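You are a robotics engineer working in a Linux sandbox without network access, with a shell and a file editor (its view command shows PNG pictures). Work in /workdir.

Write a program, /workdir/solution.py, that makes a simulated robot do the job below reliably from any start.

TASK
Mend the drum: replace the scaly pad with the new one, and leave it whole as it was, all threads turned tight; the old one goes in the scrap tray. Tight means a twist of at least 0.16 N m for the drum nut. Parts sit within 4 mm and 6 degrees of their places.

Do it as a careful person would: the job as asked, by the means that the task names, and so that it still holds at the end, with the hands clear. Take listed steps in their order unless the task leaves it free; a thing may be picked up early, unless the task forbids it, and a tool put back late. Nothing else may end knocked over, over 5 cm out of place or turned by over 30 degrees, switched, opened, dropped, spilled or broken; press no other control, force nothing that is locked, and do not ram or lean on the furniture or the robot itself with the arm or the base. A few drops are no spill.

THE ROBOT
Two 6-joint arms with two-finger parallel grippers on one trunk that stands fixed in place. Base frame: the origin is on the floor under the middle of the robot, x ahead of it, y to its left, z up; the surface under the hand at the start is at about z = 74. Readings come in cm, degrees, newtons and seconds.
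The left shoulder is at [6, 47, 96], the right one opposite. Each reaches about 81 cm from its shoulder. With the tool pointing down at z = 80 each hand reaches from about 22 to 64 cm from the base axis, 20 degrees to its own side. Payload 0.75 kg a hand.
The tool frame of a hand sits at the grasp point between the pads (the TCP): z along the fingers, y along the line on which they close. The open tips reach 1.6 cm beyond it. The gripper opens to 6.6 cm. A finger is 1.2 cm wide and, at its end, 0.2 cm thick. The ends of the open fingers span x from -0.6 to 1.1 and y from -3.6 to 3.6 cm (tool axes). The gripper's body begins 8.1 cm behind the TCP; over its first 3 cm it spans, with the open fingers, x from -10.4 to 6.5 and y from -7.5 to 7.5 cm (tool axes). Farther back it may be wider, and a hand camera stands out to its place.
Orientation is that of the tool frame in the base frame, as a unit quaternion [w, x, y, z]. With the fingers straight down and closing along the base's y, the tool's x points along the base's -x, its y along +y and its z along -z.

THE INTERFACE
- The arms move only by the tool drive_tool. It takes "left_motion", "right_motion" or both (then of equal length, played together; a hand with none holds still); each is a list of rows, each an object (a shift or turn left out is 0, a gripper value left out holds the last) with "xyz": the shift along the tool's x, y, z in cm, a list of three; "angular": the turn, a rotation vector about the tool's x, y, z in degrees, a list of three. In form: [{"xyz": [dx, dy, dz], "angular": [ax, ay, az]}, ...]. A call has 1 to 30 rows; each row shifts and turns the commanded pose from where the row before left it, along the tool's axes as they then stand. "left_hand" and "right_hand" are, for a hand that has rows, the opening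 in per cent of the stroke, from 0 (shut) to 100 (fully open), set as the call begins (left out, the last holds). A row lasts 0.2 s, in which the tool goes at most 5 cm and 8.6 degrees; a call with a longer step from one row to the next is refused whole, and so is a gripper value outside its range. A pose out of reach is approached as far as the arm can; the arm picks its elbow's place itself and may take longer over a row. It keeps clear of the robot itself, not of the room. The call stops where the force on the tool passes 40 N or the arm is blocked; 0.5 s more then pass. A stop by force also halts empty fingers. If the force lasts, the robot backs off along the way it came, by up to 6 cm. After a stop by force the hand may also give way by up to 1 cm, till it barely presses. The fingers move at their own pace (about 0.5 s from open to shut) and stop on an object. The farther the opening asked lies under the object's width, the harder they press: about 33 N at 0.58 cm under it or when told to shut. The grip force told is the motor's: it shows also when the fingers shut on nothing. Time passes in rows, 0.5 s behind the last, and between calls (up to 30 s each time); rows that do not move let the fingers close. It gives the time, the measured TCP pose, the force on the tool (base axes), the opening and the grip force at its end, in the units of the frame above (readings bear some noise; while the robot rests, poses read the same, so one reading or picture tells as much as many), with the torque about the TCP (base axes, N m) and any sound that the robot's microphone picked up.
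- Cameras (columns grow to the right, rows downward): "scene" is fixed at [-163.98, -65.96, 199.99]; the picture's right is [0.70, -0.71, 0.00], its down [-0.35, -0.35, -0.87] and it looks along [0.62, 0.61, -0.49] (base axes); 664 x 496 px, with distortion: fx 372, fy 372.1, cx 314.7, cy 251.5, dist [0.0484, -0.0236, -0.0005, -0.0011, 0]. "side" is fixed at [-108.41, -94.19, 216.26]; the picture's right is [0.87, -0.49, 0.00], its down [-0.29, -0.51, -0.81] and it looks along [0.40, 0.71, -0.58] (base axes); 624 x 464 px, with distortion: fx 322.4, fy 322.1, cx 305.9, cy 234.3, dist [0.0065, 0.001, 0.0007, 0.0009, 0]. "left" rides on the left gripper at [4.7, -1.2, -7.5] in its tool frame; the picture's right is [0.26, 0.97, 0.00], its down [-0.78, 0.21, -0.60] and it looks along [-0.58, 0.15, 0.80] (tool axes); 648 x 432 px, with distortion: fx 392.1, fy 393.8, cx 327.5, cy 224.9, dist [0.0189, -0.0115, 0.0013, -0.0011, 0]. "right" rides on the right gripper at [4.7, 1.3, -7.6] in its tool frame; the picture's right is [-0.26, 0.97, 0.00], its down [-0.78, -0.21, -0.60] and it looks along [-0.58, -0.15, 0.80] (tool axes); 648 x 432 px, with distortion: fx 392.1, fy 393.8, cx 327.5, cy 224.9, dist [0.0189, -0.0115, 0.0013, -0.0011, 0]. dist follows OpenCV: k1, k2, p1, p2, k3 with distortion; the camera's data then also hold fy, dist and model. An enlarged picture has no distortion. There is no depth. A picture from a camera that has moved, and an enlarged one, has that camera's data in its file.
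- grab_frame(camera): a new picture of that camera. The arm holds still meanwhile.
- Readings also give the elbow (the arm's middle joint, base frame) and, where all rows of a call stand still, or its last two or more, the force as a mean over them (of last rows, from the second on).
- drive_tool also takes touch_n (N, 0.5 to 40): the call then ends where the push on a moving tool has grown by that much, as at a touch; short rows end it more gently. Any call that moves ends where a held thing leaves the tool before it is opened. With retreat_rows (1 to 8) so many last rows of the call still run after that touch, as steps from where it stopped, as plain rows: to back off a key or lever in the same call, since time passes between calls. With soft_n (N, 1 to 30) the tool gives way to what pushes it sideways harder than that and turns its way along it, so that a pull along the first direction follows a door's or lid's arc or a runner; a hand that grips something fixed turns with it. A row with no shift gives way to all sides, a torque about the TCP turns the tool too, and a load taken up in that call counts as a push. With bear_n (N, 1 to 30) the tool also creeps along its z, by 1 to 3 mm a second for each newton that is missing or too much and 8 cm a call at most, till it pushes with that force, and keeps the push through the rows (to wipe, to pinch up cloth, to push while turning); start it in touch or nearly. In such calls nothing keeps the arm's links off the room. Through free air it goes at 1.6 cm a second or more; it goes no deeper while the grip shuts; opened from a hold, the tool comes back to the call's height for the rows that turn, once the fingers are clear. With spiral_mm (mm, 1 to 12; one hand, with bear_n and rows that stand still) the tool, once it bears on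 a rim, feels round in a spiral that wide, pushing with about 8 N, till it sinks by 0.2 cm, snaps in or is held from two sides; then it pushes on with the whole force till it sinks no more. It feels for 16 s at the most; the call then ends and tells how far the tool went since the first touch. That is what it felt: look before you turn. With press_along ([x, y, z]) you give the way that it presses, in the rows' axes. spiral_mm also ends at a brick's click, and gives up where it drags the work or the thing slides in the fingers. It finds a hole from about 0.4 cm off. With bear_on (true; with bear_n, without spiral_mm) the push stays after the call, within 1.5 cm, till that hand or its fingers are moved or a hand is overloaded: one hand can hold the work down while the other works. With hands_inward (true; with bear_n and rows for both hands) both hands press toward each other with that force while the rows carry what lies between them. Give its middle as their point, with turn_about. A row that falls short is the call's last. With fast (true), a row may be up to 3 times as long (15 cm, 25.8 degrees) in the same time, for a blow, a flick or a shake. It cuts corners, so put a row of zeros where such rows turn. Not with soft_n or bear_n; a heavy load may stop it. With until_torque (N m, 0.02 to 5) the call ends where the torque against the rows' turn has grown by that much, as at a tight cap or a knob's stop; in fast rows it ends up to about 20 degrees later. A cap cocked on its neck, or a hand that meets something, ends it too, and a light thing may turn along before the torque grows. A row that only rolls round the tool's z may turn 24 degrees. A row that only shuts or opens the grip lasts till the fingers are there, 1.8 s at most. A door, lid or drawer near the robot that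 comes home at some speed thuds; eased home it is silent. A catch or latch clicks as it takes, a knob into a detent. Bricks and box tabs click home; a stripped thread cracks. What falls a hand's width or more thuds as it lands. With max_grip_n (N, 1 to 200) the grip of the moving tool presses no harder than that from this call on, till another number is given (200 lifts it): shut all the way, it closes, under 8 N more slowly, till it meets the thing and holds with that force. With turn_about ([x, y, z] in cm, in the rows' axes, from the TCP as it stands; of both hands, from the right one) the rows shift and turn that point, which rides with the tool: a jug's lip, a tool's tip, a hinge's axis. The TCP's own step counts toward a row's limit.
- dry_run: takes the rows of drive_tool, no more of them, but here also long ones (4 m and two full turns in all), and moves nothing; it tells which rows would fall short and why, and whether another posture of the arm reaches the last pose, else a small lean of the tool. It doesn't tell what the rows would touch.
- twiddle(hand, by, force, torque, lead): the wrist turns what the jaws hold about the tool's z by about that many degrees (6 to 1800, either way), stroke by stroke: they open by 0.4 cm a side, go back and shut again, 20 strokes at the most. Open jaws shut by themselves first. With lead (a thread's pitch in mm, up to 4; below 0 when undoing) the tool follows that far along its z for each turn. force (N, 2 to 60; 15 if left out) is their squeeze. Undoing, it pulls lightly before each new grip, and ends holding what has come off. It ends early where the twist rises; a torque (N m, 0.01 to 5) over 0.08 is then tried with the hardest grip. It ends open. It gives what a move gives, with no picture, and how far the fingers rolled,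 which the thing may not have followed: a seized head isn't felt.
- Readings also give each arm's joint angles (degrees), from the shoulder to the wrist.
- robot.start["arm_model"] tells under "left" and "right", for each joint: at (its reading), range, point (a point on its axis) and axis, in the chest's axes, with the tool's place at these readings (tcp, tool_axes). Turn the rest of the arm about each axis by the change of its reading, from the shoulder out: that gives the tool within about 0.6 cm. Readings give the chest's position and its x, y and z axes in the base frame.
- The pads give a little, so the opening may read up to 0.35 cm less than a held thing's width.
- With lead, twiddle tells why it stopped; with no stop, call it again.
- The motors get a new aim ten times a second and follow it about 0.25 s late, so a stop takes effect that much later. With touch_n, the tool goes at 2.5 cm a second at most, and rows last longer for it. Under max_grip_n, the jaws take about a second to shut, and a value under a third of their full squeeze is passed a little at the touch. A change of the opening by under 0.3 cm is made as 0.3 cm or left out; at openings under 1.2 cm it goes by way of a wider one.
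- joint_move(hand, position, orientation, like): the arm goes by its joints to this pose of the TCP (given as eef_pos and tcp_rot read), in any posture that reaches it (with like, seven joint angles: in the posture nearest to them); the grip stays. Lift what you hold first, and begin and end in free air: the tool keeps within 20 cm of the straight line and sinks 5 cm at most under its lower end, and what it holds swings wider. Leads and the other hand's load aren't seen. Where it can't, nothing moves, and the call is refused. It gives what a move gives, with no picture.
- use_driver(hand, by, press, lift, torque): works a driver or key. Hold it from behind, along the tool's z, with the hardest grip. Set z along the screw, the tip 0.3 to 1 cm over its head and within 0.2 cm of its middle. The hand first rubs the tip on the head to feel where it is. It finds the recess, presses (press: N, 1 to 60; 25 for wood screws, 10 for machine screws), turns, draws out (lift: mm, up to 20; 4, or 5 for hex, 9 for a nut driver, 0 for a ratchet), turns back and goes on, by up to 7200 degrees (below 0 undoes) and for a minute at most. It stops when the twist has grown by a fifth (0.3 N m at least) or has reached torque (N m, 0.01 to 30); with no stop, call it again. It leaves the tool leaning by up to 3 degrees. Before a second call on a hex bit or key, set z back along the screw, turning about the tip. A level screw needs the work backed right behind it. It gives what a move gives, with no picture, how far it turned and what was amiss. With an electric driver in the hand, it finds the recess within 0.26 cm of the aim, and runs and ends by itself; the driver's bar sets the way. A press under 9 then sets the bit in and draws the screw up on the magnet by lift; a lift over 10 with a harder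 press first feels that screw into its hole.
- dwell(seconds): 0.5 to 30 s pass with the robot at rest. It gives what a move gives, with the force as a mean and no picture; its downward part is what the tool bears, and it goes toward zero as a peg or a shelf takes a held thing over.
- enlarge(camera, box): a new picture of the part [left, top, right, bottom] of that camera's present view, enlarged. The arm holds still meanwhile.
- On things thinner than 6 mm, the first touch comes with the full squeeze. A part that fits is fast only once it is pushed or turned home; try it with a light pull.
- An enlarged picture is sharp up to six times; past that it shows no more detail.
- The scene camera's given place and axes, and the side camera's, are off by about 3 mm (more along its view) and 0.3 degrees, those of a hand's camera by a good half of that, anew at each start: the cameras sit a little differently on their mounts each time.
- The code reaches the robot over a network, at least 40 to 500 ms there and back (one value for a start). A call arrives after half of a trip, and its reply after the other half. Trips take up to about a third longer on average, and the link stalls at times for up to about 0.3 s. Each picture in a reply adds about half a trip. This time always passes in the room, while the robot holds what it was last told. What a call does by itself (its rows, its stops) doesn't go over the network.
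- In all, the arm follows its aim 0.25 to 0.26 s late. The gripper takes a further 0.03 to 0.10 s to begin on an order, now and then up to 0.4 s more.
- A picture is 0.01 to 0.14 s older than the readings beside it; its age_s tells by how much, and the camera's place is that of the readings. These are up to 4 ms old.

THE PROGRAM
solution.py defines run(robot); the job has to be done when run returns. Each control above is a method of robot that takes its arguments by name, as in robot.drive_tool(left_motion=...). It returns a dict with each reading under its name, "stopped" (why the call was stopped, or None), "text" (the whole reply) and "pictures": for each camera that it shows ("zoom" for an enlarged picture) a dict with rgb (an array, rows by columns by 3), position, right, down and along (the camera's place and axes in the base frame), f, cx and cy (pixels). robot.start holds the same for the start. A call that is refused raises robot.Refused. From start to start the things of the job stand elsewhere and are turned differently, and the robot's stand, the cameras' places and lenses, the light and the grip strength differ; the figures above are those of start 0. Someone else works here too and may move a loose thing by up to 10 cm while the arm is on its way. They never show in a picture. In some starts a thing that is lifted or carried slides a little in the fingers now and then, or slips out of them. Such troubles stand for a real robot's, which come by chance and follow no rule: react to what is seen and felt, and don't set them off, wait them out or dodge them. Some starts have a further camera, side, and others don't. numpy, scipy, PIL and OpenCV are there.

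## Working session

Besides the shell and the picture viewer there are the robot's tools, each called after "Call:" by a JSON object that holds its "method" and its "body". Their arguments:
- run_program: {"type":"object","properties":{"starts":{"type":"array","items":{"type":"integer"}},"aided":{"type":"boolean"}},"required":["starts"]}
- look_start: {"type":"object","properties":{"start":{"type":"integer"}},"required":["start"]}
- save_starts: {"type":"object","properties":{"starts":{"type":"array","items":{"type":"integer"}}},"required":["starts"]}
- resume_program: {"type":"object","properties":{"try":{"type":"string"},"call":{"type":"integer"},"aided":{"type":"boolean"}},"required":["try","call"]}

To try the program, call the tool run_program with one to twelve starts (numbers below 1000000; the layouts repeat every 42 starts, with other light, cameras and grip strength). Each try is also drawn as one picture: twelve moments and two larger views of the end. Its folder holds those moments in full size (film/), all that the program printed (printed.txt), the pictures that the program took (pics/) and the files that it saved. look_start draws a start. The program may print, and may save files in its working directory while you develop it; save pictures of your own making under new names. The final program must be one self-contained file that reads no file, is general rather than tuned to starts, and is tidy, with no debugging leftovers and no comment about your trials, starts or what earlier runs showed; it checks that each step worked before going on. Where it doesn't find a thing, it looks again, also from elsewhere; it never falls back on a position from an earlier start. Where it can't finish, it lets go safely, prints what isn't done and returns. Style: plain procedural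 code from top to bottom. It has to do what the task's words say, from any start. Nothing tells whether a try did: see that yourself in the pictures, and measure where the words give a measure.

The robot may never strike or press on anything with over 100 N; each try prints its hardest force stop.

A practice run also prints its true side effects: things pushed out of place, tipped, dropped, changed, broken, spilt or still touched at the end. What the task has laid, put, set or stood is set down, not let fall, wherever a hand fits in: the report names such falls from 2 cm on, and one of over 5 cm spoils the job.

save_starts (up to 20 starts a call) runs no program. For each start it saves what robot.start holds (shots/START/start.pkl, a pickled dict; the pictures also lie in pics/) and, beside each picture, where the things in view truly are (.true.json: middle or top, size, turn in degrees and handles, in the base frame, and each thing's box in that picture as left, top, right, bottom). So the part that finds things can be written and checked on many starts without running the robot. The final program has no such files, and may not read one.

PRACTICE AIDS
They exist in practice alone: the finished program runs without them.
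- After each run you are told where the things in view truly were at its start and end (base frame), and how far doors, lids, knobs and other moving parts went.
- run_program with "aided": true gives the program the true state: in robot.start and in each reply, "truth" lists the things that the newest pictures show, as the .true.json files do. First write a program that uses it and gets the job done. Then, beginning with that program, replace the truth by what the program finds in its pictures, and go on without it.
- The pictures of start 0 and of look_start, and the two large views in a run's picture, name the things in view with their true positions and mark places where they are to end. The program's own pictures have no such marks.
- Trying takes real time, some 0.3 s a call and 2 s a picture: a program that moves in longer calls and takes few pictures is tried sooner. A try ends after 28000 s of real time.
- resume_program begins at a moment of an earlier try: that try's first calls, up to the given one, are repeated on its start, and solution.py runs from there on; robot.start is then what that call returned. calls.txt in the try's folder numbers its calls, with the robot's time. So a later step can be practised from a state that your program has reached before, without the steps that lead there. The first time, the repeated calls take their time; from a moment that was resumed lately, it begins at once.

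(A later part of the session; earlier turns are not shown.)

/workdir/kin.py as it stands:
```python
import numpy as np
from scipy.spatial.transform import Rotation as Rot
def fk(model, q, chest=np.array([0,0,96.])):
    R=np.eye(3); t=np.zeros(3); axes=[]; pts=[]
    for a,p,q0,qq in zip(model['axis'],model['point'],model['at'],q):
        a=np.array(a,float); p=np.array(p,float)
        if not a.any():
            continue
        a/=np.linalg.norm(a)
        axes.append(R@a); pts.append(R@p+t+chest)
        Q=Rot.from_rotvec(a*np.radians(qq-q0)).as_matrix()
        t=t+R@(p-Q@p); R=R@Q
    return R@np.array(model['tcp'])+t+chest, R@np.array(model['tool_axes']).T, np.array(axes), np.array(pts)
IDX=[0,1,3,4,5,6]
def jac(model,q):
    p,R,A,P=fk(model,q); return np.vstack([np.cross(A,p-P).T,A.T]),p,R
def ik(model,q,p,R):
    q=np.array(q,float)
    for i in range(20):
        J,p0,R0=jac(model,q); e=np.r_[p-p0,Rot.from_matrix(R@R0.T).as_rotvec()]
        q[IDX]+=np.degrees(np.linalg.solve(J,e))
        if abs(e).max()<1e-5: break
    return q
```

```bash
cd /workdir; cat dev_tail.py lib.py exp.py show.py
```

```text
# ======== development wrapper ========
import pickle, time, functools, os
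np.set_printoptions(precision=2, suppress=True, linewidth=200)
class Log:
    def __init__(s, robot):
        s.robot = robot; s.n = 0; s.start = robot.start; s.Refused = robot.Refused; s.truth = {}
        s.f = open('log.pkl', 'wb'); s.put(0, 'start', {}, robot.start)
    def put(s, n, name, k, r):
        d = dict(r)
        if 'pictures' in d:
            d['pictures'] = {c: dict(p, rgb=cv2.imencode('.png', p['rgb'])[1]) for c, p in d['pictures'].items()}
        if name == 'grab_frame' and hasattr(link, 'arms'):
            d['arms'] = {a.name: dict(offset=a.offset, eye=getattr(a, 'eye', None), drum=a.drum, drum_axes=a.drum_axes, holds=a.holds and dict(vars(a.holds), part=a.holds.part.name)) for a in link.arms}
        d['where'] = list(STACK)
        pickle.dump((n, name, k, d), s.f); s.f.flush()
        for t in r.get('truth') or []: s.truth[t['name']] = t
    def __getattr__(s, name):
        f = getattr(s.robot, name)
        def g(**k):
            s.n += 1
            r = f(**k); s.put(s.n, name, k, r)
            ex = [l for l in r['text'].split('\n') if l.startswith(('heard', 'stopped')) or 'out of reach' in l]
            if ex: note('!!', [e[:170] for e in ex])
            return r
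        return g
STACK = []
NOTES = open('notes.txt', 'w')
def short(x):
    if isinstance(x, SimpleNamespace):
        if hasattr(x, 'support'): return '<%s t%s seen %.2f sup %.2f>' % (x.p, np.round(np.degrees(x.rot[:2, 2]), 1), x.seen, x.support)
        return getattr(x, 'name', '_')
    if isinstance(x, (list, tuple)): return '[' + ','.join(short(y) for y in x) + ']'
    if isinstance(x, np.ndarray) and x.size > 6: return 'M'
    if isinstance(x, (float, np.floating)): return '%.2f' % x
    return str(x)
def note(*a):
    NOTES.write('%4d %6.1f %s%s\n' % (link.robot.n, link.now['clock'], ' ' * len(STACK), ' '.join(x if isinstance(x, str) else short(x) if not isinstance(x, list) else str(x) for x in a))); NOTES.flush()
def trace(name, enter=False, after=None):
    f = globals()[name]
    @functools.wraps(f)
    def g(*a, **k):
        if enter: note('>', name, short(a))
        STACK.append(name); n0 = link.robot.n
        try: r = f(*a, **k)
        except Trouble as e:
            STACK.pop(); note('x', name, repr(e)); raise
        STACK.pop(); note(name, '' if enter else short(a), '->', short(r), '(%d)' % (link.robot.n - n0), after(r, *a) if after else '')
        return r
    globals()[name] = g
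def tru(name):
    t = link.robot.truth.get(name)
    return '%s %s t%s' % (name, t['centre'], t['tilt']) if t else ''
def miss(r, arm, p, rot, *a):
    P, R = pose(arm); return 'miss %s %s' % (P - p, np.round(turn_vector(R @ rot.T), 1))
for n in TRACE_ENTER:
    if n in globals(): trace(n, True)
trace('locate', after=lambda r, v, part, *a: tru(part.name)); trace('refit', after=lambda r, v, part, *a: tru(getattr(part, 'name', '')))
trace('settle', after=miss); trace('travel', after=miss); trace('grip')
trace('dive', after=lambda r, arm, *a: '%s load %.1f' % (pose(arm)[0], load(arm))); trace('ease', after=lambda r, arm, *a: '%s load %.1f' % (pose(arm)[0], load(arm)))
trace('fit_offsets', after=lambda r, arms: ' '.join('%s %s' % (a.offset, a.drum) for a in arms) + ' maxres %.1f' % abs(r[6 * len(arms):]).max())
_run = globals().get('run'); _new_arm = new_arm
def new_arm(*a):
    arm = _new_arm(*a); link.arms = [x for x in getattr(link, 'arms', []) if x.name != arm.name] + [arm]; return arm
def run(robot):
    log = Log(robot); link.robot = log; link.now = robot.start; t = time.process_time()
    try: (globals().get('experiment') or _run)(log)
    finally: print('calls', log.n, 'clock', link.now['clock'], 'cpu %.0f' % (time.process_time() - t))
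import sys, pickle, json
from dev import readlog, sheet, plot, Image
import glob
for f in sorted(glob.glob('/workdir/src/[a-y]_*.py')): exec(compile(open(f).read(), f, 'exec'))
np.set_printoptions(precision=2, suppress=True, linewidth=200)
def decode(p):
    p=dict(p)
    if p['rgb'].ndim<3: p['rgb']=cv2.imdecode(p['rgb'],1)
    return p
def boot(start):
    link.now=start; A={}
    for h in ('left','right'):
        A[h]=new_arm(h,start); A[h].ok=calibrate_camera(A[h],decode(start['pictures'][h]))
    return A
def frames(d):
    last=None; out={}
    for n,name,k,r in readlog(d):
        if 'left_eef_pos' in r: last=r
        if name=='grab_frame' and k['camera'] in ('left','right'): out[n]=(k['camera'],r['pictures'][k['camera']],last,{t['name']:t for t in r.get('truth',[])})
    return out
def vw(A,fr):
    link.now=fr[2]; return view_of(A[fr[0]],decode(fr[1]))
def overlay(view,items,s=1):
    im=np.clip((view.image/16)**2,0,255); im=255*(im/255)**.75
    im[view.covered>0]=im[view.covered>0]*.7+[25,0,25]; im=cv2.resize(im.astype(np.uint8),None,fx=s,fy=s,interpolation=cv2.INTER_CUBIC)
    for shape,f in items:
        if f is None: continue
        P,T=outline(shape,np.linalg.solve(f.rot,view.eye-f.p)); P=f.p+P@f.rot.T; T=T@f.rot.T; uv=project(view,P); d,cl,_=find_edges(view,P,T,2)
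        for (u,v),dd,c in zip(uv,d,cl):
            if 0<=u<648 and 0<=v<432 and not view.covered[int(v),int(u)]: cv2.circle(im,(int((u+.5)*s),int((v+.5)*s)),1,(0,255,0) if abs(dd)<1 and c>2.5 else (255,0,0),-1)
    return im
def tiles(ims,labels,cols,scale=1,out='tmp/m.png'):
    T=[]
    for im,l in zip(ims,labels):
        t=cv2.resize(im,None,fx=scale,fy=scale,interpolation=cv2.INTER_AREA); cv2.putText(t,str(l),(4,14),0,.5,(255,255,0),1); T.append(t)
    while len(T)%cols: T.append(T[0]*0)
    Image.fromarray(np.vstack([np.hstack(T[i:i+cols]) for i in range(0,len(T),cols)])).save(out)

def refit(items,build,x0,sig,names,iters=3,play=(3,3,5)):
    """items: (view,key,fitresult); build(x,key)->shape. Linearised bundle with free poses."""
    x=np.array(x0,float)
    for it in range(iters):
        H=np.diag(1/np.array(sig)**2); g=H@(np.array(x0)-x); rr=[]
        for k,(v,key,f) in enumerate(items):
            sh=build(x,key); f2=fit([v],sh,f.p,f.rot,play,(3,2,2)); f.p,f.rot,f.support=f2.p,f2.rot,f2.support
            e=np.linalg.solve(f.rot,v.eye-f.p); P,T=outline(sh,e); W=f.p+P@f.rot.T
            keep=sample(v.covered,project(v,W)[None],cv2.INTER_NEAREST)[0]==0; P=P[keep];T=T[keep];W=W[keep]
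            d,cl,rate=find_edges(v,W,T@f.rot.T,2); Jp=np.hstack([rate,np.radians(np.cross(W-f.p,rate))])
            # parameter derivatives through matching of rims
            def prims(s): return np.array(list(s.rings)+[(0,0,r,z) for r,a,b in s.solids for z in (a,b)],float)
            Q=prims(sh); rad=np.hypot(P[:,None,0]-Q[None,:,0],P[:,None,1]-Q[None,:,1]); side=T[:,2]>.5
            cost=abs(rad-Q[None,:,2])*10+np.where(side[:,None],.01,1)*abs(P[:,None,2]-Q[None,:,3]); j=cost.argmin(1)
            out=np.c_[(P[:,:2]-Q[j,:2])/Q[j,2:3],0*d]; Jx=[]
            for i in range(len(x)):
                y=x.copy(); y[i]+=1e-3; D=(prims(build(y,key))-Q)[j]/1e-3
                dP=np.c_[D[:,:2],D[:,3]]+out*D[:,2:3]; Jx.append(((dP@f.rot.T)*rate).sum(1))
            Jx=np.array(Jx).T; w=np.clip((cl-2)/3,0,1)/(1+(d/.6)**2)
            A=Jp.T@(w[:,None]*Jp)+np.eye(6)*.01; B=Jp.T@(w[:,None]*Jx); S=np.linalg.solve(A,B)
            H+=Jx.T@(w[:,None]*Jx)-B.T@S; g+=Jx.T@(w*d)-S.T@(Jp.T@(w*d)); rr.append(np.median(abs(d[w>.2])))
        x+=np.linalg.solve(H,g); sd=np.sqrt(np.diag(np.linalg.inv(H)))
        print('res %.3f sup %.2f'%(np.mean(rr),np.mean([f.support for _,_,f in items])),' '.join('%s=%.3f(%.3f)'%t for t in zip(names,x,sd)))
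    return x
TRACE_ENTER = []
def experiment(robot):
    st = pickle.load(open('/workdir/shots/29/start.pkl', 'rb')); arm = new_arm('left', st)
    p0, R0 = pose(arm); p0 = p0 + 2.5 * UP
    for name, n, hold, size in (('1+1', 1, 1, .3), ('1', 1, 0, .3), ('4', 4, 0, .3), ('8', 8, 0, .3), ('1small', 1, 0, .12), ('6big', 6, 0, .6)):
        travel(arm, p0 + UP, R0); travel(arm, p0, R0); D = []; Ld = []
        for i in range(12 if size < .5 else 6):
            q = joints(arm); rows = rows_between(arm, q, q + [0, size / n, 0, 0, 0, 0], 5)
            drive(arm, rows * n + [{}] * hold); D.append(joints(arm) - q); Ld.append(load(arm))
        D = np.array(D); print(name); print('  j1', D[:, 1]); print('  j2', D[:, 2]); print('  j4', D[:, 4]); print('  j3', D[:, 3]); print('  ld', np.array(Ld))
import sys
from dev import *
P=logpics(sys.argv[1]); cols=int(sys.argv[2]); sc=float(sys.argv[3])
ks=[k for k in P if isinstance(k,int)]
if len(sys.argv)>4:
    sel=[]
    for a in sys.argv[4:]:
        if '-' in a: lo,hi=map(int,a.split('-')); sel+=[k for k in ks if lo<=k<=hi]
        else: sel.append(int(a))
    ks=sel
sheet([dec(P[k])['rgb'] for k in ks],[f"{k} {P[k]['cam']}" for k in ks],cols,sc); print(ks)
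```

```bash
cd /workdir; wc -l base.py common1.py ctl1.py exp1.py dev.py kin.py; ls runs/022_start1 runs/021_start1; for r in 012 013 014 015 016 017 018 019 020 021 022; do echo == $r; ls runs/${r}_start1 | tr '\n' ' '; done; cat exp1.py; cat dev.py
```

```text
   41 base.py
   40 common1.py
   80 ctl1.py
   16 exp1.py
   58 dev.py
   23 kin.py
  258 total
runs/021_start1:
calls.txt
film
film.png
log.pkl
pics
printed.txt
solution.py

runs/022_start1:
calls.txt
film
film.png
log.pkl
pics
printed.txt
solution.py
== 012
calls.txt film film.png log.pkl pics printed.txt solution.py == 013
calls.txt film film.png log.pkl pics printed.txt solution.py == 014
calls.txt film film.png log.pkl pics printed.txt solution.py == 015
calls.txt film film.png log.pkl pics printed.txt solution.py == 016
calls.txt film film.png log.pkl pics printed.txt solution.py == 017
calls.txt film film.png log.pkl pics printed.txt solution.py == 018
calls.txt film film.png log.pkl pics printed.txt solution.py == 019
calls.txt film film.png log.pkl pics printed.txt solution.py == 020
calls.txt film film.png log.pkl pics printed.txt solution.py == 021
calls.txt film film.png log.pkl pics printed.txt solution.py == 022
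calls.txt film film.png log.pkl pics printed.txt solution.py def pick(h, P, R, pc):
    go(h, [P[0], P[1], 99], R); go(h, P + 6 * Z, R, **{h + '_hand': pc}); robot.grab_frame(camera=h); fine(h, P + 2.5 * Z, R, .1, .3, quiet=True); fine(h, P, R, .1, .15); grip(h, 0, max_grip_n=200); robot.grab_frame(camera=h)
    go(h, P + 6 * Z, R); go(h, [P[0], P[1], 101], R); robot.grab_frame(camera=h)
def run(rb):
    setup(rb, [36.5, -6, 0]); restore(); h = 'right'; R = rz(53) @ ry(3) @ DOWN; name = 'axle bush'
    go(h, c + 101 * Z, R)
    pick(h, np.array([23.6, -20.8, 77.3]), R, 50); go(h, c + 101 * Z, R); fine(h, c + 100 * Z, R, quiet=True); robot.grab_frame(camera=h)
    fine(h, c + 98.4 * Z, R, quiet=True); robot.grab_frame(camera=h); t = thing(name, 'left'); G = true(h)[0] + c - t['centre']; print(t, G); zoom('left', c + 96 * Z, 50)
    for o in [(.2, 0), (-.2, 0), (0, .2), (0, -.2), (.1, 0), (-.1, 0), (0, .1), (0, -.1), (0, 0)]:
        fine(h, G + [o[0], o[1], 95.6 + .95 + .35], R, .04, .15, quiet=True); print(o, end=' '); dive(h, .8); tr(robot.grab_frame(camera='left'), name, 'drum cage')
        if o != (0, 0): undive(h, G[2] + 97)
    u = np.array([0, .4, 0, 0, 0, 0])
    for k in range(14):
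        jstep(h, u); print('%.2f %.1f' % (true(h)[0][2], push(h)), [l for l in extra(robot.r) if 'so far' not in l], end=''); tr(robot.grab_frame(camera='left'), name)
        if push(h) > 28: break
    undive(h, 0); grip(h, 50); fine(h, c + 99 * Z, R, .2, .5, n=2); tr(robot.grab_frame(camera=h), name, 'drum cage')
import json, numpy as np, cv2
from PIL import Image
from scipy.spatial.transform import Rotation as Rot
np.set_printoptions(precision=2, suppress=True, linewidth=200)
def loadpic(path):
    d=json.load(open(path.replace('.png','.json')))
    for k in ('position','right','down','along','dist'):
        if k in d: d[k]=np.array(d[k],float)
    d['rgb']=np.array(Image.open(path).convert('RGB'))
    return d
def camR(p):
    M=np.stack([p['right'],p['down'],p['along']],1); u,s,v=np.linalg.svd(M); return u@v
def projc(p,Q):
    x=Q[...,0]/Q[...,2]; y=Q[...,1]/Q[...,2]
    if p.get('dist') is not None:
        k1,k2,p1,p2,k3=p['dist']; r2=x*x+y*y; g=1+k1*r2+k2*r2*r2+k3*r2**3
        x,y=x*g+2*p1*x*y+p2*(r2+2*x*x), y*g+p1*(r2+2*y*y)+2*p2*x*y
    return np.stack([p['f']*x+p['cx'],p.get('fy',p['f'])*y+p['cy']],-1)
def proj(p,P): return projc(p,(np.asarray(P)-p['position'])@camR(p))
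def circ(c,r,z,n=90):
    a=np.linspace(0,2*np.pi,n,endpoint=False); return np.stack([c[0]+r*np.cos(a),c[1]+r*np.sin(a),0*a+z],1)
def draw(im,uv,col=(0,255,0),s=1):
    for u,v in uv:
        if abs(u)<1e4 and abs(v)<1e4: cv2.circle(im,(int(round((u+.5)*s-.5)),int(round((v+.5)*s-.5))),1,col,-1)
import pickle
def readlog(d):
    L=[]; f=open(d+'/log.pkl','rb')
    while True:
        try: L.append(pickle.load(f))
        except Exception: break
    return L
def logpics(d,L=None):
    out={}; last=None
    for n,name,k,r in (L or readlog(d)):
        if 'left_eef_pos' in r: last=r
        for c,p in r.get('pictures',{}).items():
            if n==0 and c not in ('left','right'): continue
            p=dict(p); p['png']=p.pop('rgb'); p['cam']=k.get('camera',c); p['reading']=last; p['truth']=r.get('truth'); p['n']=n; p['zoom']=c=='zoom'
            out[n if n else c]=p
    return out
def dec(p):
    if 'rgb' not in p: p['rgb']=cv2.imdecode(p['png'],1)
    return p
def sheet(ims,labels,cols=4,scale=.75,out='tmp/m.png',gamma=.8):
    T=[]
    for im,l in zip(ims,labels):
        t=np.zeros((440,664,3),np.uint8); im=im[:440,:664]; t[:im.shape[0],:im.shape[1]]=(255*(im/255)**gamma)
        t=cv2.resize(t,None,fx=scale,fy=scale,interpolation=cv2.INTER_AREA); cv2.putText(t,str(l),(4,16),0,.55,(255,255,0),1); T.append(t)
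    while len(T)%cols: T.append(T[0]*0)
    Image.fromarray(np.vstack([np.hstack(T[i:i+cols]) for i in range(0,len(T),cols)])).save(out)
def plot(x,y,col=None,w=500,h=200,yl=None,title='',line=True):
    im=np.full((h,w,3),255,np.uint8); x=np.array(x,float); y=np.array(y,float)
    lo,hi=yl or (y.min()-1e-6,y.max()+1e-6); X=((x-x.min())/(np.ptp(x)+1e-9)*(w-50)+40).astype(int); f=lambda y:(h-10-(np.array(y)-lo)/(hi-lo)*(h-20)).astype(int); Y=f(y)
    st=10**np.floor(np.log10((hi-lo)/2)); st*=5 if (hi-lo)/st>12 else 2 if (hi-lo)/st>7 else 1
    for t in np.arange(np.ceil(lo/st)*st,hi,st): cv2.line(im,(35,int(f(t))),(w,int(f(t))),(225,225,225)); cv2.putText(im,'%.3g'%round(t,6),(0,int(f(t))+4),0,.35,(0,0,0))
    if line: cv2.polylines(im,[np.stack([X,Y],1).astype(np.int32)],False,(190,190,190))
    for i in range(len(x)): cv2.circle(im,(int(X[i]),int(Y[i])),2,(0,0,0) if col is None else col[i],-1)
    cv2.putText(im,title+' x %.3g..%.3g'%(x.min(),x.max()),(50,10),0,.4,(0,120,0)); return im
```

```bash
cd /workdir; cat shots/0/pics/000_scene.true.json | head -c 5000; echo; cat runs/023_start0/notes.txt | cut -c1-220 | head -70
```

```text
{"time_s": 0.0, "things": [{"name": "new pad", "centre": [49.1, 24.1, 81.2], "size": [12.4, 12.4, 12.0], "yaw": -151.0, "tilt": 0, "foot_top_z": [75.2, 87.2], "box": [437, 238, 457, 263]}, {"name": "end wheel", "centre": [41.5, -6.0, 90.0], "size": [13.3, 13.3, 2.8], "yaw": -90.0, "tilt": 0, "foot_top_z": [88.6, 91.4], "box": [476, 254, 502, 267]}, {"name": "scaly pad", "centre": [41.5, -6.0, 83.4], "size": [12.4, 12.4, 12.0], "yaw": -90.0, "tilt": 0, "foot_top_z": [77.4, 89.4], "box": [473, 261, 500, 283]}, {"name": "scrap", "top": [41.0, -32.5, 75.6], "size": [18.4, 17.4], "yaw": -90.0}, {"name": "drum cage", "centre": [41.5, -6.0, 85.5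], "size": [13.6, 13.6, 20.2], "yaw": -90.0, "tilt": 0, "foot_top_z": [75.4, 95.6], "box": [472, 261, 497, 285]}, {"name": "drum kit board", "centre": [37.0, -6.0, 75.5], "size": [76.0, 32.0, 3.0], "yaw": -90.0, "tilt": 0, "foot_top_z": [74.0, 77.0], "box": [418, 260, 534, 312]}, {"name": "scrap tray", "centre": [41.0, -32.5, 76.9], "size": [19.0, 18.0, 3.5], "yaw": -90.0, "tilt": 0, "foot_top_z": [75.2, 78.7], "box": [508, 283, 550, 311]}]}
   1    2.9 travel [left,[ 36.07  36.07 110.  ],M,3.00] -> True (1) miss [-0.07  0.05 -0.26] [-1.1  0.4  0.3]
   2    5.3 travel [right,[ 36.07 -36.05 110.  ],M,3.00] -> True (1) miss [-0.01 -0.03 -0.01] [ 0.5  0.  -0.1]
   2    5.3 > calibrate [[left,right],left]
   3    8.2  travel [left,[ 31.53   8.43 112.37],M,3.00] -> True (1) miss [-0.3  -0.47 -0.4 ] [ 1.2 -0.1 -0.4]
   4    8.2  locate [_,end wheel,[41.   0.  88.6],16,[3,3,2,5,5,10],_] -> <[39.62 -7.88 88.7 ] t[1.9 2.4] seen 0.93 sup 0.73> (0) end wheel [41.5, -6.0, 90.0] t0
   4    8.2  fit_offsets [[left]] -> M (0) [-0.   -0.38  0.18 -2.94  1.15 -0.25] [41.11 -5.83 88.59] maxres 0.3
   5   11.5  travel [left,[ 33.89   2.56 101.29],M,3.00] -> True (1) miss [ 0.29  0.56 -0.35] [0.4 0.1 0.2]
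   6   11.5  locate [_,end wheel,[41.11 -5.83 88.59],4,[3,3,2,5,5,10],_] -> <[41.97 -5.53 88.92] t[-1.6 -0.3] seen 1.00 sup 0.77> (0) end wheel [41.5, -6.0, 90.0] t0
   6   11.5  fit_offsets [[left]] -> M (0) [-0.   -0.82  0.94 -3.22  1.29  4.01] [42.11 -4.73 88.67] maxres 0.9
   7   14.5  travel [left,[ 39.67   5.16 104.66],M,3.00] -> True (1) miss [ 0.25 -0.03  0.26] [-0.7  0.2  0.3]
   8   14.5  locate [_,end wheel,[42.11 -4.73 88.67],4,[3,3,2,5,5,10],_] -> <[41.91 -4.86 88.63] t[ 0.3 -0.3] seen 1.00 sup 0.79> (0) end wheel [41.5, -6.0, 90.0] t0
   8   14.5  fit_offsets [[left]] -> M (0) [ 0.   -0.51  0.58 -3.19  1.14  3.6 ] [42.02 -5.06 88.59] maxres 1.1
   9   18.3  travel [left,[ 31.57  -1.87 104.04],M,3.00] -> True (1) miss [-0.41 -0.22 -0.11] [ 0.5 -0.4 -0.8]
  10   18.3  locate [_,end wheel,[42.02 -5.06 88.59],4,[3,3,2,5,5,10],_] -> <[42.14 -5.04 88.56] t[-0.2  0.2] seen 1.00 sup 0.78> (0) end wheel [41.5, -6.0, 90.0] t0
  10   18.3  fit_offsets [[left]] -> M (0) [ 0.   -0.53  0.57 -3.17  1.22  3.63] [42.11 -5.   88.57] maxres 1.0
  11   21.3  travel [left,[ 36.27   1.2  102.08],M,3.00] -> True (1) miss [0.29 0.29 0.03] [0.2 0.1 1. ]
  12   21.3  locate [_,end wheel,[42.11 -5.   88.57],4,[3,3,2,5,5,10],_] -> <[42.19 -4.9  88.62] t[-0.2 -0.1] seen 0.98 sup 0.80> (0) end wheel [41.5, -6.0, 90.0] t0
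  12   21.3  fit_offsets [[left]] -> M (0) [ 0.   -0.54  0.59 -3.17  1.23  3.79] [42.19 -4.88 88.62] maxres 1.3
  12   21.3 calibrate  -> None (10) 
  13   25.7 travel [left,[ 36.07  36.07 110.  ],M,3.00] -> True (1) miss [ 0.    0.12 -0.4 ] [-1.3  0.  -0.5]
  14   27.5 travel [left,[ 31.73  44.81 104.13],M,3.00] -> True (1) miss [-0.03 -0.19  0.18] [-0.4  0.1  0. ]
  16   29.9 travel [left,[ 33.23  54.84 104.13],M,3.00] -> True (1) miss [ 0.1   0.18 -0.21] [-0.5  0.3 -0. ]
  18   33.8 travel [left,[ 32.55  23.29 111.33],M,3.00] -> True (1) miss [-0.11 -0.42 -0.39] [ 1.4 -0.2  0. ]
  20   36.3 travel [left,[ 36.07  36.07 110.  ],M,3.00] -> True (1) miss [-0.04  0.39  0.16] [-0.7 -0.   0.3]
  20   36.3 > calibrate [[left,right],right]
  21   39.2  travel [right,[ 32.67 -11.57 113.  ],M,3.00] -> True (1) miss [ 0.1   0.33 -0.7 ] [-0.9  0.   0.1]
  22   39.2  locate [_,end wheel,[42.19 -4.88 88.62],16,[3,3,2,5,5,10],_] -> <[39.9  -6.36 88.16] t[ 3.8 -0.4] seen 1.00 sup 0.92> (0) end wheel [41.5, -6.0, 90.0] t0
  22   39.2  fit_offsets [[left,right]] -> M (0) [ 0.64 -0.49  0.51 -3.17  1.24  3.78] [41.62 -5.3  88.61] [ 1.87  0.49 -0.54 -3.32 -1.85 -0.5 ] [41.55 -5.38 88.61] maxres 1.3
  23   42.0  travel [right,[ 33.08 -12.75 101.25],M,3.00] -> True (1) miss [ 0.1  -0.27  0.16] [-0.1  0.1 -0.2]
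  24   42.0  locate [_,end wheel,[41.55 -5.38 88.61],4,[3,3,2,5,5,10],_] -> <[41.62 -5.42 88.67] t[-0.2  0.3] seen 1.00 sup 0.93> (0) end wheel [41.5, -6.0, 90.0] t0
  24   42.0  fit_offsets [[left,right]] -> M (0) [ 0.72 -0.49  0.51 -3.17  1.25  3.78] [41.55 -5.35 88.61] [ 2.07  0.37 -0.31 -3.38 -1.93  0.29] [41.49 -5.44 88.62] maxres 1.3
  25   45.1  travel [right,[ 38.23 -12.72 105.99],M,3.00] -> True (1) miss [ 0.12  0.11 -0.11] [ 0.1 -0.2  0.1]
  26   45.1  locate [_,end wheel,[41.49 -5.44 88.62],4,[3,3,2,5,5,10],_] -> <[41.57 -5.53 88.53] t[-0.1  0.1] seen 1.00 sup 0.92> (0) end wheel [41.5, -6.0, 90.0] t0
  26   45.1  fit_offsets [[left,right]] -> M (0) [ 0.84 -0.49  0.5  -3.17  1.25  3.78] [41.44 -5.43 88.61] [ 2.08  0.15 -0.05 -3.29 -1.93  0.16] [41.42 -5.56 88.58] maxres 1.3
  27   49.2  travel [right,[ 33.49  -6.38 105.95],M,3.00] -> True (1) miss [-0.07  0.08  0.04] [-0.1 -0.2  0. ]
  28   49.2  locate [_,end wheel,[41.42 -5.56 88.58],4,[3,3,2,5,5,10],_] -> <[41.32 -5.38 88.62] t[ 0.3 -0.3] seen 1.00 sup 0.90> (0) end wheel [41.5, -6.0, 90.0] t0
  28   49.2  fit_offsets [[left,right]] -> M (0) [ 0.82 -0.49  0.5  -3.17  1.25  3.78] [41.46 -5.41 88.61] [ 2.12  0.2  -0.12 -3.39 -1.89  0.27] [41.35 -5.4  88.62] maxres 1.3
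  29   52.4  travel [right,[ 36.88  -8.27 103.89],M,3.00] -> True (1) miss [ 0.19 -0.05  0.05] [ 0.   0.2 -0.2]
  30   52.4  locate [_,end wheel,[41.35 -5.4  88.62],4,[3,3,2,5,5,10],_] -> <[41.45 -5.45 88.6 ] t[ 0.1 -0.1] seen 1.00 sup 0.94> (0) end wheel [41.5, -6.0, 90.0] t0
  30   52.4  fit_offsets [[left,right]] -> M (0) [ 0.78 -0.49  0.5  -3.17  1.25  3.78] [41.49 -5.39 88.61] [ 2.14  0.25 -0.2  -3.42 -1.87  0.32] [41.47 -5.44 88.59] maxres 1.3
  30   52.4 calibrate  -> None (10) 
  31   54.8 travel [right,[ 41.47  -5.44 102.  ],M,3.00] -> True (1) miss [-0.21 -0.13  0.09] [-0.3  0.2  0.1]
  38   65.7 settle [right,[ 41.47  -5.44 101.5 ],M] -> True (7) miss [ 0.02 -0.01  0.02] [-0.1 -0.2  0.2]
  39   65.7 locate [_,end wheel,[41.47 -5.44 88.59],2,[1,1,0.50,2,2,10],_] -> <[41.43 -5.51 88.63] t[0. 0.] seen 0.55 sup 0.87> (0) end wheel [41.5, -6.0, 90.0] t0
  47   79.2 settle [right,[ 41.47  -5.44 100.  ],M] -> True (8) miss [-0.03  0.04 -0.1 ] [-0.  -0.1  0.2]
  48   79.2 locate [_,end wheel,[41.47 -5.44 88.59],2,[1,1,0.50,2,2,10],_] -> <[41.45 -5.49 88.65] t[-0. -0.] seen 0.67 sup 0.86> (0) end wheel [41.5, -6.0, 90.0] t0
  52   86.4 settle [right,[ 41.47  -5.44 101.  ],M] -> True (4) miss [-0.02  0.02  0.07] [-0.1 -0.1  0.2]
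  53   87.7 load 0.59 [ 41.48  -5.41 100.78]
  54   89.0 load -0.01 [ 41.4   -5.46 100.39]
  55   90.4 load 0.13 [ 41.44  -5.45 100.26]
  56   91.7 load -0.25 [41.41 -5.45 99.7 ]
  57   93.1 load -0.61 [41.41 -5.45 99.52]
  58   94.4 load 0.43 [41.44 -5.43 99.38]
  59   95.7 load -1.09 [41.4  -5.47 98.74]
  60   97.0 load 0.40 [41.51 -5.37 98.76]
  61   98.4 load -0.79 [41.45 -5.42 98.18]
  62   99.7 load 0.18 [41.53 -5.32 98.18]
  63  101.1 load 0.49 [41.52 -5.32 98.16]
  64  102.4 load -0.11 [41.54 -5.32 98.13]
  65  103.8 load 0.05 [41.52 -5.38 98.19]
  66  105.3 load 0.10 [41.51 -5.46 98.55]
  67  106.6 load -0.35 [41.52 -5.47 98.87]
  68  107.9 load -0.05 [41.47 -5.52 99.34]
  69  109.2 load 0.54 [ 41.45  -5.44 100.09]
  70  110.6 load 0.11 [ 41.49  -5.49 100.6 ]
  71  113.8 travel [right,[ 36.07 -36.05 110.  ],M,3.00] -> True (1) miss [-0.05 -0.4   0.22] [ 0.9 -0.5 -0.1]
  72  115.5 travel [right,[ 31.62 -44.5  104.15],M,3.00] -> True (1) miss [-0.17  0.29  0.19] [ 0.3 -0.3  0. ]
  74  117.9 travel [right,[ 33.23 -54.5  104.15],M,3.00] -> True (1) miss [-0.08 -0.24 -0.25] [ 0.5  0.7 -0.4]
  76  121.3 travel [right,[ 31.15 -31.38 111.35],M,3.00] -> True (1) miss [ 0.14  0.28 -0.33] [-1.  -0.3  0.5]
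  78  124.5 travel [right,[ 36. -52. 102.],M,3.00] -> True (1) miss [-0.28 -0.05 -0.35] [0.9 0.6 0.1]
```

View /workdir/start0/pics/000_right.png

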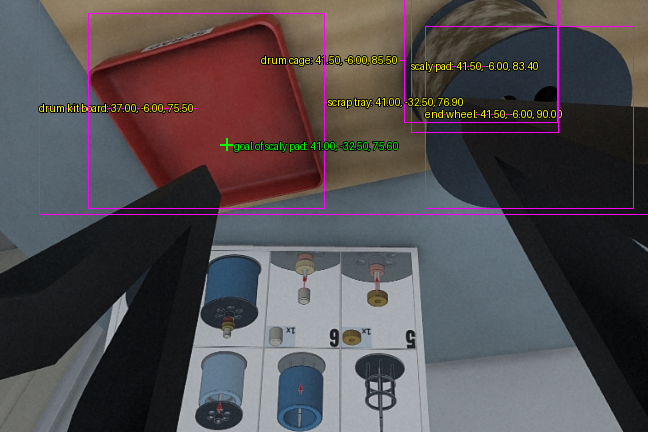

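```bash
cd /workdir; cat ctl1.py | cut -c1-260; for r in 012 013 014 015 016; do echo "=========== $r"; n=$(grep -n '^def undive\|^def dive\|^def fine\|^def restore' runs/${r}_start1/solution.py | tail -1 | cut -d: -f1); awk '/^def run\(rb\)/{p=1} p' runs/${r}_start1/solution.py | cut -c1-330; done
```

```text
BAND = np.array([.3, .7, .5, .15, .05, .3])
LAG = {'left': np.zeros(6), 'right': np.zeros(6)}
def joints(h):
    M = robot.start['arm_model'][h]; q = np.array(robot.r[h + '_joint angles'], float); p, R = pose(robot.r, h)
    J, p0, R0 = jac(M, q)
    W = np.r_[[100] * 3, [1400] * 3]
    A = np.vstack([J * W[:, None], np.eye(6) * 1600]); b = np.r_[np.r_[p - p0, np.radians(rv(R @ R0.T))] * W, np.zeros(6)]
    q[IDX] += np.degrees(np.linalg.lstsq(A, b, rcond=None)[0]); return q
def toread(h, p, R):
    return E[h][0].T @ (np.array(p, float) - piv - E[h][1]) + piv, E[h][0].T @ R
def fine(h, p, R, tol=.05, ztol=.1, n=14, quiet=False, **k):
    M = robot.start['arm_model'][h]; p, R = toread(h, p, R); log = []
    for i in range(n + 1):
        p0, R0 = pose(robot.r, h); e = p - p0; er = rv(R @ R0.T)
        log.append('%.2f/%.2f' % (np.hypot(*e[:2]), e[2]))
        if (np.hypot(*e[:2]) < tol and abs(e[2]) < ztol and np.linalg.norm(er) < 1.3) or i == n: break
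        q = joints(h); J = jac(M, q)[0]; J = J * np.r_[[np.pi / 180] * 3, 1, 1, 1][:, None]
        W = np.r_[1 / .02, 1 / .02, 1 / .05, [1 / .6] * 3]
        best = None
        for mask in range(16):
            use = [j for j in range(6) if j in (3, 4) or mask >> (0, 1, 2, 0, 0, 3)[j] & 1]
            A = np.vstack([J[:, use] * W[:, None], np.eye(len(use)) * .3]); b = np.r_[np.r_[e, er] * W, np.zeros(len(use))]
            x = np.linalg.lstsq(A, b, rcond=None)[0]; cost = ((A @ x - b) ** 2).sum() + .7 * len(use)
            if best is None or cost < best[0]: dq = np.zeros(6); dq[use] = x; best = cost, dq
        dq = best[1]
        u = np.where(dq != 0, dq * .9 + np.sign(dq) * BAND * .9 - LAG[h], -.3 * LAG[h])
        t = J @ u; m = int(max(1, np.ceil(np.linalg.norm(t[:3]) / .6), np.ceil(np.linalg.norm(t[3:]) / 3)))
        r = robot.drive_tool(**{h + '_motion': [{'xyz': (R0.T @ t[:3] / m).tolist(), 'angular': (R0.T @ t[3:] / m).tolist()}] * m + [{}]}, **k)
        d = (joints(h) - q)[IDX]
        LAG[h] = np.where(abs(d) > .15, BAND * np.sign(d), np.clip(LAG[h] + u - d, -BAND, BAND * 1.))
        LAG[h] = np.where((dq != 0) & (abs(d) < .1) & (abs(dq) > .1), LAG[h] - np.sign(dq) * BAND * .25, LAG[h])
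        if r['stopped'] or [l for l in extra(r) if 'so far' not in l]: print(robot.n, extra(r)); break
    if not quiet: print(robot.n, 'fine', h, true(h)[0], ' '.join(log), er)
def roll(h, a, dz=0, per=24, **k):
    n = int(np.ceil(abs(a) / per))
    return robot.drive_tool(**{h + '_motion': [{'xyz': [0, 0, -dz / n], 'angular': [0, 0, a / n]}] * n}, **k)
def tz(h): return (pose(robot.r, h)[1].T @ robot.r[h + '_wrist_torque'])[2]
def restore():
    E['right'] = Rot.from_rotvec([.55, .51, 1.68], degrees=True).as_matrix(), np.array([0.03, 0.26, -0.38])
    E['left'] = Rot.from_rotvec([-1.68, .93, .95], degrees=True).as_matrix(), np.array([-0.17, -0.18, 0.3])
    robot.start['pictures']['left'] = robot.grab_frame(camera='left')['pictures']['left']
    robot.start['pictures']['right'] = robot.grab_frame(camera='right')['pictures']['right']
    if 'arm_model' not in robot.start: robot.start['arm_model'] = pickle.load(open('/workdir/shots/1/start.pkl', 'rb'))['arm_model']
def thing(name, cam):
    r = robot.grab_frame(camera=cam); return {t['name']: t for t in r['truth']}[name]
def jstep(h, u, **k):
    M = robot.start['arm_model'][h]; q = joints(h); J = jac(M, q)[0] * np.r_[[np.pi / 180] * 3, 1, 1, 1][:, None]; t = J @ u; R0 = pose(robot.r, h)[1]
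    r = robot.drive_tool(**{h + '_motion': [{'xyz': (R0.T @ t[:3]).tolist(), 'angular': (R0.T @ t[3:]).tolist()}]}, **k)
    d = (joints(h) - q)[IDX]
    LAG[h] = np.where(abs(d) > .15, BAND * np.sign(d), np.clip(LAG[h] + u - d, -BAND, BAND * 1.)); return d
def dive(h, depth, step=.4, over=2.4):
    M = robot.start['arm_model'][h]; s = -np.sign(jac(M, joints(h))[0][2, 1]); p0 = true(h)[0]; u = np.zeros(6); u[1] = s * step * np.sign(depth); slack = 0; log = []
    while (p0[2] - true(h)[0][2]) * np.sign(depth) < abs(depth) and slack < over:
        d = jstep(h, u); slack += step - abs(d[1]); log.append('%.2f' % (true(h)[0][2] - p0[2]))
    ok = slack < over
    if not ok: jstep(h, -u / step * (slack - 1.4)); LAG[h][1] = BAND[1] * np.sign(u[1])
    print(robot.n, 'dive', ok, true(h)[0] - p0, ' '.join(log), robot.r[h + '_ft_force'][2]); return ok
def dive(h, depth, step=.3, over=.9):
    M = robot.start['arm_model'][h]; s = -np.sign(jac(M, joints(h))[0][2, 1]); p0 = true(h)[0]; u = np.zeros(6); u[1] = s * step * np.sign(depth); slack = -1.8; log = []
    while (p0[2] - true(h)[0][2]) * np.sign(depth) < abs(depth) and slack < over:
        d = jstep(h, u)[1] * np.sign(u[1]); slack += step - d; log.append('%.2f' % (true(h)[0][2] - p0[2]))
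        if d > .15: slack = max(slack, 0)
    ok = slack < over
    print(robot.n, 'dive', ok, true(h)[0] - p0, ' '.join(log), robot.r[h + '_ft_force'][2]); return ok
def undive(h, z):
    M = robot.start['arm_model'][h]; s = np.sign(jac(M, joints(h))[0][2, 1]); u = np.zeros(6); u[1] = s
    jstep(h, 1.3 * u)
    for i in range(12):
        if true(h)[0][2] > z - .15: break
        jstep(h, .4 * u)
def push(h):
    r = robot.r; J = jac(robot.start['arm_model'][h], r[h + '_joint angles'])[0][:, 1]
    return J @ np.r_[r[h + '_ft_force'], np.array(r[h + '_wrist_torque']) * 100] / J[2]
def dive(h, depth, step=.3, lim=4):
    M = robot.start['arm_model'][h]; s = -np.sign(jac(M, joints(h))[0][2, 1]); p0 = true(h)[0]; u = np.zeros(6); u[1] = s * step; log = []
    for i in range(25):
        if p0[2] - true(h)[0][2] > depth or push(h) > lim: break
        jstep(h, u); log.append('%.2f/%.0f' % (true(h)[0][2] - p0[2], push(h)))
    ok = p0[2] - true(h)[0][2] > depth
    print(robot.n, 'dive', ok, true(h)[0] - p0, ' '.join(log[-7:])); return ok
=========== 012
def run(rb):
    setup(rb, [36.5, -6, 0]); restore()
    h = 'right'; R = rz(53 - 150) @ DOWN
    rel(h, [0, 0, 4], 8); tr(zoom('left', true(h)[0] - Z, 50), 'drum nut')
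    roll(h, -150); R = rz(53) @ DOWN
    robot.grab_frame(camera=h); zoom('left', c + [0, 0, 93.8], 60)
    park(h, R, c + [-13, -22, 77.5], 'drum nut', 70)
    go(h, c + [0, 0, 99], R); fine(h, c + [0, 0, 95], R, .15, .2, right_hand=60); fine(h, c + [0, 0, 93.25], R)
    grip(h, 0, max_grip_n=25); robot.grab_frame(camera=h)
    rel(h, [0, 0, 6.5], 13); tr(robot.grab_frame(camera=h), 'thrust collar', 'end wheel'); zoom('left', true(h)[0] - Z, 50)
    park(h, R, c + [-13, -29, 77.1], 'thrust collar', 60)
    go(h, c + [0, 0, 99], R); robot.grab_frame(camera=h); zoom('left', c + [0, 0, 93.3], 70); fine(h, c + [0, 0, 95], R, .15, .2, right_hand=60); fine(h, c + [0, 0, 91.8], R)
    grip(h, 0, max_grip_n=200); robot.grab_frame(camera=h)
    for k in range(4): rel(h, [0, 0, 2.5], 5); tr(robot.grab_frame(camera='left'), 'end wheel', 'drum cage', 'scaly pad')
    robot.grab_frame(camera=h)
    go(h, c + [-13.5, -10, 101], R); zoom('left', true(h)[0] - 3 * Z, 144)
    P = c + [-13.5, -9, 78.5]
    go(h, P + [0, 0, 22], rz(20) @ R)
    go('left', c + 99 * Z - 7 * ev(-60), rz(-60) @ ry(-20) @ DOWN); robot.grab_frame(camera='left')
    for cam in ('scene',):
        robot.enlarge(camera=cam, box=[300, 200, 560, 380])
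=========== 013
def run(rb):
    setup(rb, [36.5, -6, 0]); restore()
    h = 'right'
    P = np.array([36, -58, 74 + 3.2]); R = rz(-20) @ DOWN
    go(h, P + [0, 0, 22], R); go(h, P + 3 * Z, R); fine(h, P + .5 * Z, R, .15, .2); rel(h, [0, 0, -1.2], 3)
    tr(robot.grab_frame(camera=h), 'end wheel')
    grip(h, 70); rel(h, [0, 0, 9], 3); tr(robot.grab_frame(camera=h), 'end wheel')
    go(h, P + [0, 0, 25], R)
    go('left', c + 101 * Z - 14 * ev(-60), rz(-60) @ ry(-35) @ DOWN)
    az = 53; R = rz(az) @ ry(-35) @ DOWN; G = c + 5.25 * ev(az - 90)
    go(h, G + 99 * Z - 5 * ev(az), rz(az) @ DOWN); robot.grab_frame(camera=h)
    go(h, G + 95 * Z - 3 * ev(az), R); robot.grab_frame(camera=h)
    fine(h, G + 92 * Z, R, .15, .2, right_hand=60); robot.grab_frame(camera=h)
    fine(h, G + 88.6 * Z, R, .15, .2); robot.grab_frame(camera=h)
    grip(h, 0, max_grip_n=20); tr(robot.grab_frame(camera=h), 'scaly pad', 'drum cage')
    for k in range(7):
        rel(h, [0, 0, 3], 6); tr(robot.grab_frame(camera='left'), 'drum cage', 'scaly pad')
    robot.grab_frame(camera=h)
=========== 014
def run(rb):
    setup(rb, [36.5, -6, 0]); restore()
    h = 'right'; az = 53
    rel(h, [0, 0, 2], 2); zoom('left', c + 92 * Z, 144)
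    T = c + [-.5, -26.5, 0]; az = 26; R = rz(az) @ ry(-35) @ DOWN; G = T + 5.25 * ev(az - 90)
    go(h, G + 109 * Z, R); go(h, G + 90 * Z, R); fine(h, G + 87.5 * Z, R, .2, .3); tr(robot.grab_frame(camera=h), 'scaly pad')
    for k in range(4): rel(h, [0, 0, -.6], 2)
    tr(robot.grab_frame(camera=h), 'scaly pad')
    grip(h, 60); rel(h, -6 * R[:, 2], 4); rel(h, [0, 0, 14], 4); tr(robot.grab_frame(camera=h), 'scaly pad')
    go(h, c + 103 * Z - 3 * ev(53), rz(53) @ DOWN); robot.grab_frame(camera=h)
    go(h, c + 101 * Z - 18 * ev(53), rz(53) @ ry(-35) @ DOWN); robot.grab_frame(camera=h)
    h = 'left'; N = np.array([35.4, 11.8, 0]); az = -50
    go(h, N + 103 * Z - 3 * ev(az), rz(az) @ DOWN); robot.grab_frame(camera=h)
    R = rz(az) @ ry(-35) @ DOWN; G = N + 5.25 * ev(az - 90)
    go(h, G + 92 * Z - 3 * ev(az), R, left_hand=60); fine(h, G + 89.5 * Z - 2 * ev(az), R, .2, .3); fine(h, G + 86.4 * Z, R, .15, .2); robot.grab_frame(camera=h)
    grip(h, 0, max_grip_n=12); tr(robot.grab_frame(camera=h), 'new pad'); robot.grab_frame(camera='right')
    go(h, G + 110 * Z, R); tr(robot.grab_frame(camera=h), 'new pad')
    az = -60; R = rz(az) @ ry(-35) @ DOWN; G = c + 5.25 * ev(az - 90)
    go(h, G + 109.5 * Z, R); fine(h, G + 108.5 * Z, R, .15, .2);  tr(robot.grab_frame(camera='right'), 'new pad', 'drum cage'); robot.grab_frame(camera=h)
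    fine(h, G + 101 * Z, R, .1, .2);  tr(robot.grab_frame(camera='right'), 'new pad', 'drum cage'); robot.grab_frame(camera=h)
=========== 015
def run(rb):
    setup(rb, [36.5, -6, 0]); restore()
    h = 'left'; N = np.array([35.4, 11.8, 0]); az = -50
    go('right', c + 103 * Z - 3 * ev(70), rz(80) @ ry(-20) @ DOWN)
    for pitch, side in ((0, 90), (35, 90)):
        R = rz(az) @ ry(-pitch) @ DOWN; G = N + 5.25 * ev(az + side)
        go(h, G + 92 * Z, R, left_hand=60); fine(h, G + 89.5 * Z, R, .2, .3); fine(h, G + 86.4 * Z, R, .15, .2); robot.grab_frame(camera=h)
        for f in (1.5, 3, 6, 15):
            grip(h, 0, max_grip_n=f)
            if f == 1.5: rel(h, [0, 0, 3], 4)
            r = robot.dwell(seconds=3); print(f, r['left_opening'], r['left_grip_force'])
            tr(robot.grab_frame(camera=h), 'new pad'); robot.grab_frame(camera='right')
        fine(h, G + 86.5 * Z, R, .15, .2); grip(h, 60); rel(h, [0, 0, 6], 4)
        r = robot.grab_frame(camera=h); N = np.array([t['centre'] for t in r['truth'] if t['name'] == 'new pad'][0]) * [1, 1, 0]
=========== 016
def run(rb):
    setup(rb, [36.5, -6, 0]); restore()
    h = 'left'; N = np.array([35.4, 11.8, 0]); az = -50
    go('right', c + 101 * Z - 14 * ev(45), rz(50) @ ry(-20) @ DOWN)
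    R = rz(az) @ ry(-30) @ DOWN; G = N + 5.25 * ev(az + 90) + [-.3, -.4, 0]
    go(h, G + 92 * Z, R, left_hand=60); fine(h, G + 89.5 * Z, R, .2, .3); fine(h, G + 86.2 * Z, R, .1, .2)
    grip(h, 27, max_grip_n=200)
    fine(h, G + 89 * Z, R, .2, .5); r = robot.dwell(seconds=3); print(r['left_opening'], r['left_grip_force']); tr(robot.grab_frame(camera=h), 'new pad')
    go(h, G + 110 * Z, R); tr(robot.grab_frame(camera=h), 'new pad')
    az = -60; R = rz(az) @ ry(-30) @ DOWN; G = c + 5.25 * ev(az + 90)
    go(h, G + 109.5 * Z, R); go(h, G + 101 * Z, R)
    t = thing('new pad', 'right'); G = true(h)[0] + c - t['centre']; print(t, G)
    for z in (94.5, 93.5, 92.8, 92, 91, 90, 88, 86, 84.5, 83.4):
        fine(h, G + z * Z, R, .1, .3, n=4); tr(robot.grab_frame(camera='right'), 'new pad', 'drum cage'); print(robot.r['left_opening'], robot.r['left_grip_force'], robot.r['left_ft_force'])
```

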